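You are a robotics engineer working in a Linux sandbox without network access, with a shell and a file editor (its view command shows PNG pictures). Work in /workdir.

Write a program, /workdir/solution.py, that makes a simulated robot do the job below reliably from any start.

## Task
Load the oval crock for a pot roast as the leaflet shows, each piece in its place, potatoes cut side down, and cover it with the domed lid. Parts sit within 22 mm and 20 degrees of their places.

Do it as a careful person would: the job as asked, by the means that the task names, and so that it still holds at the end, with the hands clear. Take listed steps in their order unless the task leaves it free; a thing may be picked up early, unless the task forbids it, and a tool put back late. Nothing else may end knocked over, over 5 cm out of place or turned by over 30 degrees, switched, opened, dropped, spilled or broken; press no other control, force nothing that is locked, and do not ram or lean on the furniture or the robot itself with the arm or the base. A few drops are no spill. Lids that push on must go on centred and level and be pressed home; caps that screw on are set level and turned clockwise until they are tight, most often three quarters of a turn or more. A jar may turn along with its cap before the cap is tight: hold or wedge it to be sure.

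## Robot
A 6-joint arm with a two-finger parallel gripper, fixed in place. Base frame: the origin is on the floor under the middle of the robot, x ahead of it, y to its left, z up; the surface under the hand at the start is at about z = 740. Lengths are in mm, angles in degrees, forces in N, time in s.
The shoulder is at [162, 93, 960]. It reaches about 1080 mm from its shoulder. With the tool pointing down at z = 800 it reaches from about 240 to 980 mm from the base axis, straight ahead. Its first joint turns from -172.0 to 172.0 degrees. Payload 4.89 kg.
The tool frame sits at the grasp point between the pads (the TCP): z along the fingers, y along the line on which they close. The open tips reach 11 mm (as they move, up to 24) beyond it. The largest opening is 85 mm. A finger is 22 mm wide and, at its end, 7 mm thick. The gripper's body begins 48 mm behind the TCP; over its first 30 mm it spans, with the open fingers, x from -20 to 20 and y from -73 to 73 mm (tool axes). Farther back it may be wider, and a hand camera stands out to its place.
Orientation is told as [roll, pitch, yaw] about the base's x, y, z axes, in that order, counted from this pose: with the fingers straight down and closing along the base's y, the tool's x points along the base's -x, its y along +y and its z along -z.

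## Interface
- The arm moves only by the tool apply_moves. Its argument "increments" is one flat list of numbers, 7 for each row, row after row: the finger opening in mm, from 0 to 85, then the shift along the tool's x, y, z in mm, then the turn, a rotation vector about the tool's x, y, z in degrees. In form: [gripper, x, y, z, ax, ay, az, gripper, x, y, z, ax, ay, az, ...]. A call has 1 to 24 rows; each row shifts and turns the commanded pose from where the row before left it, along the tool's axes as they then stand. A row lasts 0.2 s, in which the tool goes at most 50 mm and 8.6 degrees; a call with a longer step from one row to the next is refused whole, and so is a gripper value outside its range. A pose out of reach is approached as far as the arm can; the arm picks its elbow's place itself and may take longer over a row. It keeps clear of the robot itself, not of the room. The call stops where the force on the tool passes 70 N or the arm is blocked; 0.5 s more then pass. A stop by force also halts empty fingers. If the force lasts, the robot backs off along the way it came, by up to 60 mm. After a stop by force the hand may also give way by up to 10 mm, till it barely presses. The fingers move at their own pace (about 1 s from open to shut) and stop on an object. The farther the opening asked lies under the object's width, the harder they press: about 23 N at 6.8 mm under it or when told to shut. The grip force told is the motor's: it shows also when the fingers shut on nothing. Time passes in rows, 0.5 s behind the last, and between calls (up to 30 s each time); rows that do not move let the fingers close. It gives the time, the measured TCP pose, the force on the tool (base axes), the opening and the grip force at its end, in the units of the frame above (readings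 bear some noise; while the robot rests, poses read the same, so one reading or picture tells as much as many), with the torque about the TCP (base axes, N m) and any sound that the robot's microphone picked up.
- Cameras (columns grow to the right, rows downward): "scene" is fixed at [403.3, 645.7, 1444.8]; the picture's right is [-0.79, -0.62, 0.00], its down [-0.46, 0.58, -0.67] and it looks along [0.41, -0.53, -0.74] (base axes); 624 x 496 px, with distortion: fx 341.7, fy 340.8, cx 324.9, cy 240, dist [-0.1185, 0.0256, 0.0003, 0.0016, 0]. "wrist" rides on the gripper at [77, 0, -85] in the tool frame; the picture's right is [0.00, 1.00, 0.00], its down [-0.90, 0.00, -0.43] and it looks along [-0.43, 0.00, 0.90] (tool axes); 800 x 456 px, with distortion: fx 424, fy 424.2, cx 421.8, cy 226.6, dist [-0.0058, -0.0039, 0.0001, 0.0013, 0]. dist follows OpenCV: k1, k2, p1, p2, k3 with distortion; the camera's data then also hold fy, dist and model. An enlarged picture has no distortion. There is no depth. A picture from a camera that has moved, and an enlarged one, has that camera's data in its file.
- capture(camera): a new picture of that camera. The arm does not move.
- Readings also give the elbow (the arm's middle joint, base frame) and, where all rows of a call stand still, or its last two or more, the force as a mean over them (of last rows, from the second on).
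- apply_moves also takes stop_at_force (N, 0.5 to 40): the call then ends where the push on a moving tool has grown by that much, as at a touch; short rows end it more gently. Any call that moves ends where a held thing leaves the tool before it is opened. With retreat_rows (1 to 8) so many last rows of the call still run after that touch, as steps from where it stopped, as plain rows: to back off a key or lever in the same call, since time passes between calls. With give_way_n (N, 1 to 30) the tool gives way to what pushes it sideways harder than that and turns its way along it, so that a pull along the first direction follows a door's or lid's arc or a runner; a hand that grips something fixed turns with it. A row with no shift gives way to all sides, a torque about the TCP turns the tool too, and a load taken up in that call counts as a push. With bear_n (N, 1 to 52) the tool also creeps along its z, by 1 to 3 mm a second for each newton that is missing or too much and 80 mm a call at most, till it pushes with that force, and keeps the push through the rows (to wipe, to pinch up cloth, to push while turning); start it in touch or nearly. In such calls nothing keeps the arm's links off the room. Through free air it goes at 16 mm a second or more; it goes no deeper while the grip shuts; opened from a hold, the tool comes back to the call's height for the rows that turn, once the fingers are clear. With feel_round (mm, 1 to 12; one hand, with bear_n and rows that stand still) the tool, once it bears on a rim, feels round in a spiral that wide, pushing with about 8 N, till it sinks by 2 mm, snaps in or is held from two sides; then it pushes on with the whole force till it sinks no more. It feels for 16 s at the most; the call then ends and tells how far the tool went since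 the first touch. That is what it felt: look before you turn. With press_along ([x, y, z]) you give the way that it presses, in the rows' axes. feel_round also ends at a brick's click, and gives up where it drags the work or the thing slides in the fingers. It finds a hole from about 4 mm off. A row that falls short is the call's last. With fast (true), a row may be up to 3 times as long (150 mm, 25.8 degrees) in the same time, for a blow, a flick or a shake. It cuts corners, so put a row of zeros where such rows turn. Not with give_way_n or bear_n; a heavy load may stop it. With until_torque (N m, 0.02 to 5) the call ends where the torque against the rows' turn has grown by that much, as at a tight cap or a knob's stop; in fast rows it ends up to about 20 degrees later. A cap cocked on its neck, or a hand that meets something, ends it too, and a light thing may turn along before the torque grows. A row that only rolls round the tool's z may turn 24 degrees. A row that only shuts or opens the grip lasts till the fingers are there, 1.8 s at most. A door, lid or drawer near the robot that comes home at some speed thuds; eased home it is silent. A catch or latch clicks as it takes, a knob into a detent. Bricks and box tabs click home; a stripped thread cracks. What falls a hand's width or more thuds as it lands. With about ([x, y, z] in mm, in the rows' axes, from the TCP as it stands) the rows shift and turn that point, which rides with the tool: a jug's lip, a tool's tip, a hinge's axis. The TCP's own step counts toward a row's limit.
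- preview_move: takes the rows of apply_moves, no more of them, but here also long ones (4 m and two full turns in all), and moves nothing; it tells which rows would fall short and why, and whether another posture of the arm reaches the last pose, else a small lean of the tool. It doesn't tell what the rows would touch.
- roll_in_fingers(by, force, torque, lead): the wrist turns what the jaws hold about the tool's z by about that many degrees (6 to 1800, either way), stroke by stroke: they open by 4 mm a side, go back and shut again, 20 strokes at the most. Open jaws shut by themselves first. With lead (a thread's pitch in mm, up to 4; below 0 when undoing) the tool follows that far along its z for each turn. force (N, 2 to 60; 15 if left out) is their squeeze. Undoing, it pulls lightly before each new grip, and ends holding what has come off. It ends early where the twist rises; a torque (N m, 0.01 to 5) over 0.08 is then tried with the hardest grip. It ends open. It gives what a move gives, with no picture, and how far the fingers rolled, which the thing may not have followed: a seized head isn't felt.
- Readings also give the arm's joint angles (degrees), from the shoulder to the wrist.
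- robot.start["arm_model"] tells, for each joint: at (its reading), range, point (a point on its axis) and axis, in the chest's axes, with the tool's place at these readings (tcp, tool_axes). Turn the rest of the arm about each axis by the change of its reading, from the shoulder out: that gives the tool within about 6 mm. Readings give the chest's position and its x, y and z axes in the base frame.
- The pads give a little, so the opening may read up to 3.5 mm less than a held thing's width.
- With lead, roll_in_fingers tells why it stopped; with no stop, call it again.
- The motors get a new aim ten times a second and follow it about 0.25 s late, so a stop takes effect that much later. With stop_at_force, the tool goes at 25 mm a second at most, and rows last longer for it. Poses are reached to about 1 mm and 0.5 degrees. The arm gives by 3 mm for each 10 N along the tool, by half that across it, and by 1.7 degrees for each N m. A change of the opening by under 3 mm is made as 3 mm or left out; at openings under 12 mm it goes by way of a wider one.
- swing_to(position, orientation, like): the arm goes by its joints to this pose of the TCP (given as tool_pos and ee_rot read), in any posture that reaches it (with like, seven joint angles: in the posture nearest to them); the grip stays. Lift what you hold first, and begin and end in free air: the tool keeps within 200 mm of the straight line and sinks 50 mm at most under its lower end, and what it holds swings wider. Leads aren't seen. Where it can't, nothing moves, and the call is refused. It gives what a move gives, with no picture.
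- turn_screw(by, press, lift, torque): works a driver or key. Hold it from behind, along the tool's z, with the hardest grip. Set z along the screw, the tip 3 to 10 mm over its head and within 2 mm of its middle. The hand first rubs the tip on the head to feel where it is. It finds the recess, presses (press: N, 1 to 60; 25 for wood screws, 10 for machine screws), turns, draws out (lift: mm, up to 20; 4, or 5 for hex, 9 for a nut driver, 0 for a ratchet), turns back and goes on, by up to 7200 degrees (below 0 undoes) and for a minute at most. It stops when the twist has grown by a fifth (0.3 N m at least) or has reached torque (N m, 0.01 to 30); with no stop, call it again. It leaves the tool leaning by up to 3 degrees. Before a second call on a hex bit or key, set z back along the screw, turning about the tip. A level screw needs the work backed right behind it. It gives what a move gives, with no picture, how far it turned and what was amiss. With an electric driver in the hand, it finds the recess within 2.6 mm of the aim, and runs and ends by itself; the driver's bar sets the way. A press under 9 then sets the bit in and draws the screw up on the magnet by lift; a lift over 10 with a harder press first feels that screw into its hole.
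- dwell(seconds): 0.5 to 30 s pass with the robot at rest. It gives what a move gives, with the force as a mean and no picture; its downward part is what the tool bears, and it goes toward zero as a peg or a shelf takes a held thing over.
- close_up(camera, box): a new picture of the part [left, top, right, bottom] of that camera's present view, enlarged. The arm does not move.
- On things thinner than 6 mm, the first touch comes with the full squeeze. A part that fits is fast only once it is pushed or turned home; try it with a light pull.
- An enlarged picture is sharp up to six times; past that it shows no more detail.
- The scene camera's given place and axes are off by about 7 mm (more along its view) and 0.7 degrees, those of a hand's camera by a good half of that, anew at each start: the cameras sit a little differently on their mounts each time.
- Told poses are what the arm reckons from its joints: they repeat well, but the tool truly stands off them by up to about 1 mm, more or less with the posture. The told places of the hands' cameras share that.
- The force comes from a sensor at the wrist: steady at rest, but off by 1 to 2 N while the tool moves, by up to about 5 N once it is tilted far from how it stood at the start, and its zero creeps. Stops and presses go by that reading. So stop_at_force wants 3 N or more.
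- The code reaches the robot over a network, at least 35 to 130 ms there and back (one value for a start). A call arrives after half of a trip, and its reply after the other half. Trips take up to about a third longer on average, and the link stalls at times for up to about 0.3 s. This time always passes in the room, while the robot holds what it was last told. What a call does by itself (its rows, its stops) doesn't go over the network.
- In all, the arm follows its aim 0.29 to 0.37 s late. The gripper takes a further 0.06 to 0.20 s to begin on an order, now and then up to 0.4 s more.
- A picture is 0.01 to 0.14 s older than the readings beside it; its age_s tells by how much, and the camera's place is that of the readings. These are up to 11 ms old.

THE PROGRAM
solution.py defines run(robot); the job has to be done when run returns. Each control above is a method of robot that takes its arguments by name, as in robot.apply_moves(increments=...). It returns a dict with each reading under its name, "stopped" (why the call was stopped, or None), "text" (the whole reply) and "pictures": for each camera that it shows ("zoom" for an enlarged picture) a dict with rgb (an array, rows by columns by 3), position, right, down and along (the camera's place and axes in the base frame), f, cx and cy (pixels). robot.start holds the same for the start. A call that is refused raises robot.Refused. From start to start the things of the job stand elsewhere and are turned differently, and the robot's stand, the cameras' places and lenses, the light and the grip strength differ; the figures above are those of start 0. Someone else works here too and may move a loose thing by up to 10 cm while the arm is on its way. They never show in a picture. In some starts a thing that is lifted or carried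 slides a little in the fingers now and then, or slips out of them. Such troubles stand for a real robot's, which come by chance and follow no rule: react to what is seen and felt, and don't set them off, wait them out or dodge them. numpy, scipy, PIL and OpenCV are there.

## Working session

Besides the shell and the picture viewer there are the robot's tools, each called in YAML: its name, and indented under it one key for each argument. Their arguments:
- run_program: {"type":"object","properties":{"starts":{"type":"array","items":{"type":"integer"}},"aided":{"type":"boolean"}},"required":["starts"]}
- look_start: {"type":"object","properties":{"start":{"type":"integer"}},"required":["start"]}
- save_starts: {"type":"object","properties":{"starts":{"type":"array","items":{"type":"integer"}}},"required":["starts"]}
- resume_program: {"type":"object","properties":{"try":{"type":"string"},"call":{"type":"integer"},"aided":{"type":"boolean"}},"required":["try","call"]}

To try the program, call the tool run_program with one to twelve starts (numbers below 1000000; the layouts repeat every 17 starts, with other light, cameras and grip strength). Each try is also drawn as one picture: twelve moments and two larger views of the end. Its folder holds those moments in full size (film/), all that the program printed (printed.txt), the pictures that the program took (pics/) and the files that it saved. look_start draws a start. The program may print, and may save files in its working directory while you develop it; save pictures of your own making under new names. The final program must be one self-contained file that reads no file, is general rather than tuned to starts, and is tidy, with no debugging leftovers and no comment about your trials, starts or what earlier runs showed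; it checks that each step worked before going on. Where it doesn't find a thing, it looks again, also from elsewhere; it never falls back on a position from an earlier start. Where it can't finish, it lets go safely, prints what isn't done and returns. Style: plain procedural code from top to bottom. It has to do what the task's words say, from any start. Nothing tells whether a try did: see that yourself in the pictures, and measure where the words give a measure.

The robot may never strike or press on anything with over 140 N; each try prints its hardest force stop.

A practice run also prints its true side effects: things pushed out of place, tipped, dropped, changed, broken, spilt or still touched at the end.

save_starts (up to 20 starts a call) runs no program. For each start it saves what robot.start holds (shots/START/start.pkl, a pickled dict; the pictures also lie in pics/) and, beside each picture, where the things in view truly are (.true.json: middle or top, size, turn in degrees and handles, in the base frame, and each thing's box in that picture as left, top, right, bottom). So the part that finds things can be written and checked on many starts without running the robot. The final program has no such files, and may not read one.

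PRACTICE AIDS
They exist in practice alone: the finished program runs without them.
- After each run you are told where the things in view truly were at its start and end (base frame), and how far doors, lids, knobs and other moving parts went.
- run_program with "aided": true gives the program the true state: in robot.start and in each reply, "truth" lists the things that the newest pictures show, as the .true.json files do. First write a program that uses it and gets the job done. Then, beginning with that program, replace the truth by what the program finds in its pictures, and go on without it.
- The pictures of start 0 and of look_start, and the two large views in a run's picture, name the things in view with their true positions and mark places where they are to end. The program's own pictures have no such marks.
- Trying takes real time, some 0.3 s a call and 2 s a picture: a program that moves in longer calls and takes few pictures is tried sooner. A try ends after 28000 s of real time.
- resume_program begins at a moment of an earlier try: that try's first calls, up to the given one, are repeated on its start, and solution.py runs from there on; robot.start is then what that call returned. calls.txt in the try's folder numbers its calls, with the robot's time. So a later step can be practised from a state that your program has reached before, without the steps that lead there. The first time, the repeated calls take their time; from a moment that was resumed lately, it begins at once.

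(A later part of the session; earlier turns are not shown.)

```bash
cd /workdir; cat src/b_see.py
```

```text
# ---------------------------------------------------------------- pictures

def camera_of(view):
    """The camera's true place and axes (as rows), by what is known of its mount."""
    mount = view["mount"]
    return view["position"] + mount[:3] @ view["axes"], turn(mount[3:]).T @ view["axes"]


def project(view, points):
    """Pixels of points in the base frame; those behind or far beside the camera land outside."""
    position, axes = camera_of(view)
    local = (points - position) @ axes.T
    depth = np.maximum(local[..., 2], 1)
    x, y = np.clip(local[..., 0] / depth, -1.6, 1.6), np.clip(local[..., 1] / depth, -1.6, 1.6)
    k1, k2, p1, p2, k3 = view["dist"]
    r = x * x + y * y
    scale = 1 + r * (k1 + r * (k2 + r * k3))
    return np.stack([view["f"] * (x * scale + 2 * p1 * x * y + p2 * (r + 2 * x * x)) + view["cx"],
                     view["fy"] * (y * scale + p1 * (r + 2 * y * y) + 2 * p2 * x * y) + view["cy"]], -1)


def cover(view, mask, points, value):
    cv2.fillConvexPoly(mask, cv2.convexHull(np.round(project(view, points)).astype(np.int32)), value)


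def make_view(picture, pose, gap, mount):
    """A picture as channels (red, warm, light), with a mask of where the fingers do not hide it.

    Wood, greys, sun and shade differ in "warm" and "light" alone, so "red" shows just the food.
    """
    view = {key: np.array(picture[key], float) for key in ("position", "f", "fy", "cx", "cy", "dist")}
    view["axes"] = unit(np.array([picture["right"], picture["down"], picture["along"]], float))
    view["mount"] = mount
    r, g, b = cv2.split(np.log(cv2.GaussianBlur(picture["rgb"].astype(np.float32), (0, 0), 1.0) + 8))
    view["channels"] = cv2.merge([(r - g) - .66 * (g - b), .5 * (r - g) + .75 * (g - b), (r + g + b) / 3])
    free = np.ones(r.shape, np.uint8)
    for part in finger_parts(gap):
        cover(view, free, pose[:3] + part @ tool_axes(pose[3:]).T, 0)
    view["free"] = cv2.erode(free, np.ones((15, 15), np.uint8) if mount.any() else np.ones((35, 35), np.uint8))
    return view


def sample(image, pixels):
    pixels = pixels.astype(np.float32)
    return cv2.remap(image, pixels[..., 0], pixels[..., 1], cv2.INTER_LINEAR, borderValue=0)


def edge_points(thing, view, span):
    """Seek the thing's outline in a view, up to `span` to either side of where it is expected.

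    Gives, for each visible outline point: the point, its outward normal, how far out the edge
    lies from it, and the edge's strength from 0 to 1.
    """
    eye, axes = camera_of(view)
    corners = points_of(thing, OUTLINES)
    corners = corners[(corners - eye) @ axes[2] > 30]
    if len(corners) < 3:
        return np.zeros((0, 3)), np.zeros((0, 3)), np.zeros(0), np.zeros(0)
    local = (corners - eye) @ axes.T
    ring = corners[cv2.convexHull((500 * local[:, :2] / local[:, 2:]).astype(np.float32), returnPoints=False)[:, 0]]
    sides = np.roll(ring, -1, 0) - ring
    lengths = np.linalg.norm(np.cross(sides, unit(ring - eye)), axis=1) + 1e-6
    ends = np.cumsum(lengths)
    count = int(np.clip(ends[-1] / 4, 40, 200))
    at = (np.arange(count) + .5) * ends[-1] / count
    side = np.searchsorted(ends, at)
    points = ring[side] + sides[side] * (1 - (ends[side] - at) / lengths[side])[:, None]
    normals = unit(np.cross(sides[side], points - eye))
    normals *= np.sign(((points - ring.mean(0)) * normals).sum(1))[:, None]

    step = max(np.linalg.norm(points - eye, axis=1).min() / view["f"], span / 12, .4)
    offsets = step * np.arange(-int(span / step) - 3, int(span / step) + 4)
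    pixels = project(view, points[:, None] + offsets[:, None] * normals[:, None])
    seen = sample(view["free"], pixels)[:, np.abs(offsets) < 3.5 * step].all(1)
    if thing["kind"] == "onion":  # its side is the colour of wood, so only its upper rim counts
        seen &= (points - thing["centre"]) @ thing["axes"][:, 2] > 7
    channels = sample(view["channels"], pixels)
    profile = channels @ np.transpose(MIXES[thing["kind"]])
    drop = (profile[:, :-4] + profile[:, 1:-3] - profile[:, 3:-1] - profile[:, 4:]).max(2) / 2
    drop *= ndimage.minimum_filter1d(sample(view["free"], pixels), 5, axis=1)[:, 2:-2]
    offsets = offsets[2:-2]
    best = 1 + (drop * np.exp(-.4 * (offsets / span) ** 2))[:, 1:-1].argmax(1)
    before, peak, after = (drop[np.arange(count), best + i] for i in (-1, 0, 1))
    shift = offsets[best] + step * np.clip(.5 * (after - before) / np.maximum(2 * peak - before - after, 1e-6), -1, 1)
    if thing["kind"] in COLOURS:  # blur carries the brighter side's colour over the edge
        inner, outer = (channels[np.arange(count), np.clip(best + i, 0, len(offsets) + 3), 2] for i in (-1, 5))
        shift -= 1.6 * (inner - outer) * np.linalg.norm(points - eye, axis=1) / view["f"]
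    strength = np.clip((peak - .03) / .05, 0, 1)
    return points[seen], normals[seen], shift[seen], strength[seen]


def equations(thing, view, span):
    """Weighted linear equations for a small shift and turn of the thing, and of the camera."""
    points, normals, shift, strength = edge_points(thing, view, span)
    eye, axes = camera_of(view)
    noise = .5 + np.linalg.norm(points - eye, axis=1) / 300
    weight = np.sqrt(strength / (1 + (shift / (.35 * span)) ** 2)) / noise / 2
    of_thing = np.c_[normals, np.radians(np.cross(points - thing["centre"], normals))]
    of_camera = -np.c_[normals @ axes.T, np.radians(np.cross(points - eye, normals)) @ axes.T]
    return of_thing * weight[:, None], of_camera * weight[:, None], shift * weight


def nudge(thing, change):
    thing["centre"] = thing["centre"] + change[:3]
    thing["axes"] = turn(change[3:]) @ thing["axes"]


def support(thing, view):
    """How many outline points the view shows, and the share of them that lie on an edge."""
    points, _, shift, strength = edge_points(thing, view, 5)
    slack = 1.5 + np.linalg.norm(thing["centre"] - view["position"]) / 400
    return len(points), float((strength / (1 + (shift / slack) ** 4)).sum() / max(len(points), 1))


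# How far a fit may stray: x, y, z and the turns about them.
FLAT = np.array([30, 30, .05, .02, .02, 20])
FREE = np.array([20, 20, 8, 12, 12, 25])


def fit(thing, views, freedom, spans=(12, 9, 6, 4, 3, 3)):
    """A copy of the thing, moved so that its outline meets the edges in the views."""
    thing, moved = dict(thing), np.zeros(6)
    for span in spans:
        matrix, vector = np.diag(freedom ** -2.0), -moved * freedom ** -2.0
        for view in views:
            rows, _, shift = equations(thing, view, span)
            matrix, vector = matrix + rows.T @ rows, vector + rows.T @ shift
        change = np.linalg.solve(matrix, vector)
        nudge(thing, change)
        moved += change
    counts, shares = np.reshape([support(thing, view) for view in views], (-1, 2)).T
    thing["quality"] = float(counts @ shares / max(counts.sum(), 30))
    thing["views"] = [view for view, count, share in zip(views, counts, shares) if count >= 15 and share > .4]
    return thing


def calibrate(things, mount):
    """Find how the camera sits on its mount, so that all views of each thing agree."""
    for span in (9, 7, 5, 4, 3, 3):
        hold = np.array([2.5, 2.5, 7, .4, .4, .4]) ** -2.0
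        matrix, vector, parts = np.diag(hold), -mount * hold, []
        for thing in things:
            rows, camera, shift = map(np.concatenate, zip(*[equations(thing, view, span) for view in thing["views"]]))
            freedom = FREE if thing["kind"] in COLOURS else FLAT
            own = np.linalg.solve(rows.T @ rows + np.diag(freedom ** -2.0), rows.T @ np.c_[camera, shift])
            rest = camera.T @ (np.c_[camera, shift] - rows @ own)
            matrix, vector = matrix + rest[:, :6], vector + rest[:, 6]
            parts.append(own)
        change = np.linalg.solve(matrix, vector)
        mount += change
        for thing, own in zip(things, parts):
            nudge(thing, own[:, 6] - own[:, :6] @ change)


# ---------------------------------------------------------------- finding things

def top_view(views, points):
    """The channels at a grid of points, averaged over the views, and where any view shows them."""
    total, weights = np.zeros(points.shape, np.float32), np.zeros(points.shape[:2], np.float32)
    for view in views:
        pixels = project(view, points)
        down = np.maximum(unit(view["position"] - points)[..., 2], 0)
        weight = (ndimage.uniform_filter(sample(view["free"], pixels).astype(np.float32), 7) ** 8
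                  * sample(view["free"], pixels) * down ** 8).astype(np.float32)
        total += weight[..., None] * sample(view["channels"], pixels)
        weights += weight
    return total / np.maximum(weights, 1e-9)[..., None], weights > 1e-4


def grid_round(centre, reach, cell, height):
    x, y = np.meshgrid(*(np.arange(c - reach, c + reach, cell) for c in centre[:2]))
    return np.dstack([x, y, np.full(x.shape, height)])


def find_large(kind, views, centre, reach, yaws, cell=6.0):
    """Slide a large thing's outline over the table, and fit it from where it matches best."""
    corners = OUTLINES.get(kind, SHAPES[kind])
    level = corners[np.abs(corners[:, 0]) > np.abs(corners[:, 0]).max() - .1, 2].mean() * (kind != "leaflet")
    size = int(np.abs(corners[:, :2]).max() * 1.3 / cell) + 5
    grid = grid_round(centre, reach + size * cell, cell, centre[2] + level)
    tops = [top_view([view], grid) for view in views]
    patterns = []
    for yaw in yaws:
        inside = np.zeros((2 * size + 1, 2 * size + 1), np.float32)
        cv2.fillConvexPoly(inside, cv2.convexHull(np.int32((corners @ turn(yaw * UP).T)[:, :2] / cell + size + .5)), 1)
        patterns.append(np.dstack(np.gradient(ndimage.gaussian_filter(inside, 1))))
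    fits = []
    for mix in MIXES[kind]:
        slopes, shown = np.zeros(grid.shape[:2] + (2,), np.float32), np.zeros(grid.shape[:2], np.float32)
        for channels, seen in tops:
            slope = np.dstack(np.gradient(ndimage.gaussian_filter(channels @ np.float32(mix), 1)))
            seen = ndimage.binary_erosion(seen, iterations=2)
            slopes += seen[..., None] * slope / (np.linalg.norm(slope, axis=2, keepdims=True) + .02)
            shown += seen
        slopes /= np.maximum(shown, 1)[..., None]
        starts = []
        for yaw, pattern in zip(yaws, patterns):
            _, best, _, (column, row) = cv2.minMaxLoc(cv2.matchTemplate(slopes, pattern, cv2.TM_CCORR))
            starts.append((-best, yaw, *grid[row + size, column + size, :2]))
        fits += [fit(new_thing(kind, [x, y, centre[2]], yaw), views, FLAT, (16, 12, 9, 6, 4, 4))
                 for _, yaw, x, y in sorted(starts)[:3]]
    return max(fits, key=lambda thing: thing["quality"])


# For each small piece: the ranges of its hue and its warmth, how much of the warmth counts
# as hue, and the radii of a disc that it mostly fills and of a ring that passes round it.
COLOURS = {
    "onion": ((-.17, 0), (-.15, .5), 0, 20, 35),
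    "potato": ((.25, .62), (-.1, .62), 0, 14, 28),
    "carrot": ((.52, 1.5), (.55, 2), .9, 11, 24),
    "celery": ((-.8, -.25), (0, .75), 0, 17, 36),
    "herbs": ((-.45, -.1), (0, .75), 0, 17, 37),
    "butter": ((-.38, -.1), (.1, .68), 0, 10, 27),
}


def has_colour(kind, channels):
    hues, warmths, share = COLOURS[kind][:3]
    hue, warm = channels[..., 0] + share * channels[..., 1], channels[..., 1]
    return (hues[0] < hue) & (hue < hues[1]) & (warmths[0] < warm) & (warm < warmths[1])


def coloured_right(piece):
    """Whether the inside of a fitted outline has the colour of its kind."""
    inside = piece["centre"] + .55 * SHAPES[piece["kind"]] @ piece["axes"].T
    colours = [np.zeros((0, 3))]
    for view in piece["views"]:
        pixels = project(view, inside)[None]
        colours.append(sample(view["channels"], pixels)[sample(view["free"], pixels) > 0])
    colours = np.vstack(colours)
    return len(colours) > len(inside) / 2 and bool(has_colour(piece["kind"], np.median(colours, axis=0)))


def spots(kind, grid, channels, seen):
    """Places in a top view that have the piece's colour and stand out on nearly all sides."""
    inner, outer = COLOURS[kind][3:]
    cell = grid[0, 1, 0] - grid[0, 0, 0]
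    disc = cv2.getStructuringElement(cv2.MORPH_ELLIPSE, (2 * int(inner / cell) + 1,) * 2).astype(np.float32)
    inside = cv2.filter2D(channels, -1, disc / disc.sum())
    mix = np.float32(MIXES[kind][0])
    around = ndimage.gaussian_filter(channels @ mix, 2.5 / cell)
    steps = [inside @ mix - np.roll(around, np.int32(np.round(outer / cell * np.array([np.sin(a), np.cos(a)]))), (0, 1))
             for a in np.radians(np.arange(0, 360, 30))]
    steps = np.abs(steps) if kind == "potato" else np.array(steps)
    score = np.sort(steps, axis=0)[3:8].mean(0) * ndimage.binary_erosion(seen, disc) * has_colour(kind, inside)
    score = ndimage.gaussian_filter(score, 2 / cell)
    peaks = (score == ndimage.maximum_filter(score, int(30 / cell))) & (score > .05)
    return grid[peaks][np.argsort(-score[peaks])][:20]
```

```bash
cd /workdir; cat src/c_arm.py src/d_plan.py
```

```text
# ---------------------------------------------------------------- the arm

SHOULDER = np.array([60.0, 0.0, 960.0])  # on the first joint's axis
FOLD, STRETCH = 150.0, 812.0             # the least and most from shoulder to wrist


def tool_axes(angles):
    return Rotation.from_euler("xyz", angles, degrees=True).as_matrix() * (-1, 1, -1)


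def posture(position, axes):
    """For tool poses: the wrist's (outward, upward) place from the shoulder, and joints 1, 5 and 6."""
    x, z = axes[..., 0], axes[..., 2]
    hub = position - 242 * z - SHOULDER
    swing = np.arctan2(hub[..., 1], hub[..., 0]) - np.arcsin(134 / np.maximum(np.hypot(hub[..., 0], hub[..., 1]), 135))
    side = np.stack([-np.sin(swing), np.cos(swing), 0 * swing], -1)
    link = unit(np.cross(side, z))
    wrist = hub + 100 * link
    outward = wrist[..., 0] * np.cos(swing) + wrist[..., 1] * np.sin(swing)
    roll = np.arctan2((x * np.cross(z, link)).sum(-1), (x * link).sum(-1))
    return outward, wrist[..., 2], np.degrees(swing), angle_of((side * z).sum(-1)), np.degrees(roll)


def reachable(position, axes, margin=0.0):
    outward, upward, _, bend, roll = posture(position, axes)
    stretch = np.hypot(outward, upward)
    return ((FOLD + margin < stretch) & (stretch < STRETCH - margin) & (outward > 90) & (upward > -65)
            & (np.abs(bend - 90) < 58) & (np.abs(roll) < 168))


def unwrapped(pose):
    """The same pose, with the yaw that the last joint's range gives it."""
    pose = np.array(pose, float)
    _, _, swing, _, roll = posture(pose[:3], tool_axes(pose[3:]))
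    pose[5] += 360 * np.round((swing - roll - pose[5]) / 360)
    return pose


def pose_of(position, axes):
    return unwrapped([*position, *Rotation.from_matrix(axes * (-1, 1, -1)).as_euler("xyz", degrees=True)])


def raised(pose, shift):
    return pose + np.r_[shift, 0, 0, 0]


def within_reach(path):
    """The path, drawn in or pushed out where the arm could not follow it."""
    path, axes = path.copy(), tool_axes(path[:, 3:])
    for _ in range(4):
        outward, upward, swing, _, _ = posture(path[:, :3], axes)
        least, most = (np.sqrt(np.maximum(stretch ** 2 - upward ** 2, 90 ** 2)) for stretch in (FOLD, STRETCH))
        change = np.clip(outward, least, most) - outward
        path[:, :2] += change[:, None] * np.c_[np.cos(np.radians(swing)), np.sin(np.radians(swing))]
    return path


def paced(path, step):
    """The path's poses after its first, spaced for rows of at most `step` and a matching turn."""
    axes = tool_axes(path[:, 3:])
    turns = angle_of(((axes[1:] * axes[:-1]).sum((1, 2)) - 1) / 2)
    efforts = np.maximum(np.linalg.norm(np.diff(path[:, :3], axis=0), axis=1) / step, turns / min(8, step / 4.5))
    total = np.r_[0, np.cumsum(efforts + 1e-6)]
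    at = np.linspace(0, total[-1], int(total[-1]) + 2)[1:]
    return np.transpose([np.interp(at, total, column) for column in path.T])


def note(world, reply):
    world["pose"] = unwrapped([*reply["tool_pos"], *reply["ee_rot"]])
    world["gap"], world["squeeze"] = reply["finger_gap"], reply["gripper_force"]
    return reply


def follow(world, poses, **guard):
    """Pass through the poses, one to a row. Gives why the move stopped early, or None."""
    poses = np.vstack([world["pose"], poses])
    axes = tool_axes(poses[:, 3:])
    shifts = np.einsum("nij,ni->nj", axes[:-1], np.diff(poses[:, :3], axis=0))
    turns = Rotation.from_matrix(axes[:-1].transpose(0, 2, 1) @ axes[1:]).as_rotvec(degrees=True)
    rows = np.c_[np.full(len(shifts), world["opening"]), shifts, turns]
    for first in range(0, len(rows), 24):
        reply = note(world, world["robot"].apply_moves(increments=rows[first:first + 24].ravel().tolist(), **guard))
        if reply["stopped"]:
            if "left the tool" in reply["stopped"]:
                world["held"] = None
            return reply["stopped"]
    return None


def go_straight(world, goal, step, **guard):
    return follow(world, paced(within_reach(np.linspace(world["pose"], goal, 12)), step), **guard)


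def set_fingers(world, opening):
    world["opening"] = float(np.clip(opening, 0, 85))
    follow(world, [world["pose"]] * 2)


# ---------------------------------------------------------------- the height map

CELL = 2.0
CORNER = np.array([-200.0, -1200.0])
CELLS = np.array([800, 1250])


def cell_of(points):
    return np.clip((points[..., :2] - CORNER) / CELL + .5, 0, CELLS - 1).astype(np.int32)


def height_at(heights, points):
    cells = cell_of(points)
    return heights[cells[..., 0], cells[..., 1]]


@lru_cache(maxsize=100)
def relief(kind, placing):
    """The top of a thing as a patch of the map: its cells and their heights."""
    centre, axes = np.array(placing[:3]), np.reshape(placing[3:], (3, 3))
    points = centre + SOLIDS.get(kind, SHAPES[kind]) @ axes.T
    cells = tuple(slice(low, high + 1) for low, high in zip(cell_of(points.min(0)), cell_of(points.max(0))))
    x, y = CORNER[:, None, None] + CELL * np.mgrid[cells]
    top, bottom = np.full(x.shape, np.inf), np.full(x.shape, -np.inf)
    for a, b, c, d in np.unique(ConvexHull(points - centre).equations.round(5), axis=0):
        level = centre[2] - (a * (x - centre[0]) + b * (y - centre[1]) + d) / (max(c, 1e-3) if c >= 0 else c)
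        top, bottom = (np.minimum(top, level), bottom) if c >= 0 else (top, np.maximum(bottom, level))
    top[top < bottom] = 0
    if kind == "crock":
        u, v = np.moveaxis(np.dstack([x - centre[0], y - centre[1]]) @ axes[:2, :2], 2, 0)
        top = np.minimum(top, FLOOR + 5 * np.maximum(np.hypot(u * 118 / 146, v) - 116, 0))
    return cells, top


def height_map(things):
    heights = np.full(CELLS, TABLE, np.float32)
    for thing in things:
        cells, top = relief(thing["kind"], (*thing["centre"], *thing["axes"].ravel()))
        heights[cells] = np.maximum(heights[cells], top)
    return heights


def widened(heights, radius):
    return cv2.dilate(heights, cv2.getStructuringElement(cv2.MORPH_ELLIPSE, (2 * int(radius / CELL) + 1,) * 2))


def others(world, thing):
    return [other for other in world["things"] if other is not thing]


def obstacles(world, but=None):
    """The height map of all but one thing. Beyond the work area, unknown things may stand."""
    heights = height_map(others(world, but))
    return np.maximum(heights, np.float32(TABLE + 60 * (world["outside"] > 60)))


def mark_work_area(world):
    """Note how far each cell lies outside (or, below 0, inside) the area that the things span."""
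    corners = cell_of(np.vstack([points_of(thing) for thing in world["things"]]))
    area = world.setdefault("area", np.zeros(CELLS, np.uint8))
    cv2.fillConvexPoly(area, cv2.convexHull(corners[:, ::-1].copy()), 1)
    world["outside"] = CELL * (cv2.distanceTransform(1 - area, cv2.DIST_L2, 5) - cv2.distanceTransform(area, cv2.DIST_L2, 5))


def levels_under(thing, heights, share):
    """The heights under the thing, out to that share of its size."""
    spread = np.linspace(0, share, 4)[:, None, None] * (points_of(thing) - thing["centre"])
    return height_at(heights, thing["centre"] + spread)


def set_on(thing, level):
    """A copy of the thing whose lowest point lies at that level."""
    return dict(thing, centre=thing["centre"] + (level - points_of(thing)[:, 2].min()) * UP)


# ---------------------------------------------------------------- choosing how to hold

# The hand's orientations as [roll, pitch, yaw] in a piece's own frame.
HOLDS = np.array([[roll, pitch, yaw] for roll in (-15, -8, 0, 8, 15) for pitch in range(-50, 51, 5)
                  for yaw in np.arange(0, 360, 7.5)])
HOLD_AXES = tool_axes(HOLDS)
# For each kind: its widths across and along (0: not to be gripped so), the level of the fingertips
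# from its middle, how much higher they may be, how far it may lean when it is set down, and the
# least squeeze that holds it.
GRIPS = {
    "onion": (55, 55, -6.5, 7, 17, 4),
    "roast": (67, 0, -13, 3, 6, 16),
    "potato": (41, 41, -10.3, 7, 17, 8),
    "carrot": (31, 31, -8, 9, 17, 8),
    "celery": (26, 51, -6.5, 6, 17, 3),
    "herbs": (21, 57, -6, 6, 11, 3),
    "butter": (28, 28, -5.2, 6, 11, .7),
    "lid": (40, 40, 20, 0, 1, 18),
}
HOVER = 45.0   # how far over its grip the hand takes a last look
RELEASE = 6.0  # how far over a thing's width the fingers open to let go


def rate_holds(world, piece, heights, spare, gripping):
    """Rate each hold of the piece where it stands, with the fingers open by `spare` more than it.

    Gives the costs (infinite where a hold cannot be), the TCP's places and the widths gripped.
    """
    across, along, level, slack = GRIPS[piece["kind"]][:4]
    widths = np.where(np.abs(wrap(HOLDS[:, 2], 180)) < 45, across, along)
    allowed = widths > 0
    if piece["kind"] in PERIODS and piece["kind"] != "lid":
        allowed &= np.abs(wrap(HOLDS[:, 2], 90)) < (1 if gripping else 8)
    x, y, z = HOLD_AXES.transpose(2, 0, 1)
    tips = tip_reach(widths - 2)
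    local = -(tips - 8)[:, None] * z
    local[:, 2] = level - tips * z[:, 2] + 11 * np.abs(x[:, 2]) + (widths / 2 + 7) * np.abs(y[:, 2])
    positions, axes = piece["centre"] + local @ piece["axes"].T, piece["axes"] @ HOLD_AXES
    allowed &= reachable(positions, axes, 2) & reachable(positions + HOVER * UP, axes)

    needs = np.full((4, len(HOLDS)), 99.0)
    maps = [widened(heights, radius) for radius in (0, 2, 4, 8)]
    for width in set(widths[allowed]):
        group = allowed & (widths == width)
        hand = np.vstack([BODY, *finger_parts(min(width + spare, 85)), *finger_parts(width - 2)[:2]])
        points = (positions[group, None] + hand @ axes[group].transpose(0, 2, 1)).astype(np.float32)
        cells = cell_of(points)
        needs[:, group] = [(wide[cells[..., 0], cells[..., 1]] - points[..., 2]).max(1) for wide in maps]
    lifts = np.clip(needs[1] + 1, 0, slack if gripping else 0)
    costs = (.04 * np.abs(HOLDS[:, 1]) + (.6 if gripping else .1) * np.abs(HOLDS[:, 0]) + .7 * lifts
             + np.array([8, 8, 4, 2]) @ np.clip((needs - lifts) / 4, 0, 1) + .003 * np.abs(posture(positions, axes)[4]))
    for pose in world["failed"]:
        near = np.linalg.norm(positions - pose[:3], axis=1) < 20
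        costs += 8 * near * (angle_of(np.abs(axes[..., 1] @ tool_axes(pose[3:])[:, 1])) < 20)
    costs[needs[0] - lifts > 2] = np.inf
    return costs, positions + lifts[:, None] * UP, widths


def best_pair(kind, grips, releases):
    """The cheapest pair of holds that sets the piece down level and turned right: (cost, grip, release)."""
    first, second = (np.argsort(costs)[:min(np.isfinite(costs).sum(), 2500)] for costs in (grips, releases))
    if not len(first) or not len(second):
        return np.inf, None, None
    lean = angle_of(HOLD_AXES[first, 2] @ HOLD_AXES[second, 2].T)
    costs = grips[first, None] + releases[second] + np.where(lean > GRIPS[kind][4], np.inf, .1 * lean + .01 * lean ** 2)
    if kind in PERIODS:
        twist = np.abs(wrap(HOLDS[first, 2, None] - HOLDS[second, 2], PERIODS[kind]))
        costs += np.where(twist > (1 if kind in ("lid", "roast") else 8), np.inf, .6 * twist)
    i, j = np.unravel_index(costs.argmin(), costs.shape)
    return costs[i, j], first[i], second[j]


def roomiest(target, heights):
    """The target, shifted a little if its neighbours crowd it."""
    shifts = np.array([[x, y, 0] for x in range(-10, 11, 2) for y in range(-10, 11, 2) if x * x + y * y <= 100])
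    points = points_of(target) + shifts[:, None]
    costs = .25 * np.linalg.norm(shifts, axis=1)
    for radius, weight in ((0, 6), (2, 3), (4, 1.5), (6, .8)):
        costs += weight * np.clip((height_at(widened(heights, radius), points) - points[..., 2]).max(1) / 3, 0, 1)
    return dict(target, centre=target["centre"] + shifts[costs.argmin()])


def free_spot(world, piece):
    """A flat, open spot within easy reach, where a piece can be set down and gripped anew."""
    heights = height_map(others(world, piece))
    flat = (widened(heights, 2) + widened(-heights, 2) < 1) & (heights < TABLE + 12) & (np.abs(heights - FLOOR) > 1)
    room = CELL * cv2.distanceTransform(np.uint8(flat & (world["outside"] < 0)), cv2.DIST_L2, 5)
    x, y = CORNER[:, None, None] + CELL * np.indices(CELLS)
    score = (np.minimum(room, 60) - .2 * np.maximum(np.abs(np.hypot(x - SHOULDER[0], y) - 600) - 150, 0)
             - .02 * np.hypot(x - piece["centre"][0], y - piece["centre"][1]))
    best = np.unravel_index(score.argmax(), CELLS)
    return [x[best], y[best], heights[best] + half_height(piece["kind"])]


# ---------------------------------------------------------------- getting about

def carried(world):
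    """The held thing as it now stands."""
    held, axes = world["held"], tool_axes(world["pose"][3:])
    return dict(held, centre=world["pose"][:3] + axes @ held["centre"], axes=axes @ held["axes"])


def take_in_hand(world, thing):
    axes = tool_axes(world["pose"][3:])
    world["held"] = dict(thing, centre=(thing["centre"] - world["pose"][:3]) @ axes, axes=axes.T @ thing["axes"])


def clear_levels(world, path, heights):
    """The least height of the TCP at each pose for the hand and its load to pass over the map."""
    bulk = [BODY, *finger_parts(world["gap"]), *finger_parts(world["opening"])]
    bulk = np.vstack(bulk + ([points_of(world["held"])] if world["held"] else []))
    points = path[:, None, :3] + bulk @ tool_axes(path[:, 3:]).transpose(0, 2, 1)
    return path[:, 2] + (height_at(heights, points) - points[..., 2]).max(1) + 18


def route(world, goal):
    """A path from over the hand to over the goal that arches over all that stands between."""
    heights = widened(obstacles(world), 16)
    share = np.linspace(0, 1, 60)
    routes = []
    for bow in (0, 70, 150, 250):
        line = np.linspace(world["pose"], goal, len(share))
        line[:, :2] -= bow * np.sin(np.pi * share)[:, None] * unit(line[:, :2] - SHOULDER[:2])
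        path = within_reach(line)
        for _ in range(3):
            levels = np.maximum(path[:, 2], clear_levels(world, path, heights))
            line[:, 2] = np.minimum(np.maximum.accumulate(levels), np.maximum.accumulate(levels[::-1])[::-1])
            line[:, 2] = ndimage.uniform_filter1d(ndimage.maximum_filter1d(line[:, 2], 7), 7, mode="nearest")
            path = within_reach(line)
        routes.append((path[:, 2].max() + .3 * bow, bow, path))
    return min(routes)[2]


def travel(world, goal, stay_high=False):
    """Go up, over and down to the goal, or only to over it. Gives whether the hand got there."""
    path = route(world, goal)
    step = 30 if world["held"] else 45
    legs = [np.linspace(world["pose"], path[0], 8), path] + ([] if stay_high else [np.linspace(path[-1], goal, 8)])
    poses = [paced(np.vstack([leg[:1], within_reach(leg[1:])]), step) for leg in legs]
    stopped = follow(world, np.vstack([np.vstack([leg, leg[-1:]]) for leg in poses]))
    return not stopped and np.linalg.norm(world["pose"][:3] - poses[-1][-1, :3]) < 12


GAZES = np.array([[roll, pitch, yaw] for roll in range(-20, 21, 10) for pitch in range(-55, 56, 5)
                  for yaw in range(0, 360, 10)], float)


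def gaze_pose(world, point, distance, sight=-UP, across=None):
    """A pose from which the camera sees the point between and before the fingers.

    It looks as nearly along `sight` as the arm allows, with the picture's width along `across`.
    """
    axes = tool_axes(GAZES)
    rays = axes @ unit(np.array([-.32, 0, .95]))
    positions = point - distance * rays - axes @ CAMERA
    roll = posture(positions, axes)[4]
    roll_now = posture(world["pose"][:3], tool_axes(world["pose"][3:]))[4]
    costs = angle_of(rays @ unit(sight)) + .2 * np.abs(GAZES[:, 0]) + .03 * np.abs(roll - roll_now) + .03 * np.abs(roll)
    if across is not None:
        costs += .15 * angle_of(np.abs(axes[..., 1] @ across))
    costs += 1e3 * ~reachable(positions, axes, 15)
    best = np.argsort(costs)[:300]
    poses = np.c_[positions, GAZES][best]
    blocked = clear_levels(world, poses, widened(obstacles(world), 30)) > poses[:, 2]
    return unwrapped(poses[(costs[best] + 200 * blocked).argmin()])


def snap(world):
    picture = world["robot"].capture(camera="wrist")["pictures"]["wrist"]
    return make_view(picture, world["pose"], world["gap"], world["mount"])


def look_at(world, point, distance, sight=-UP, across=None):
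    if not world["held"]:
        world["opening"] = 85.0
    travel(world, gaze_pose(world, point, distance, sight, across))
    return snap(world)
```

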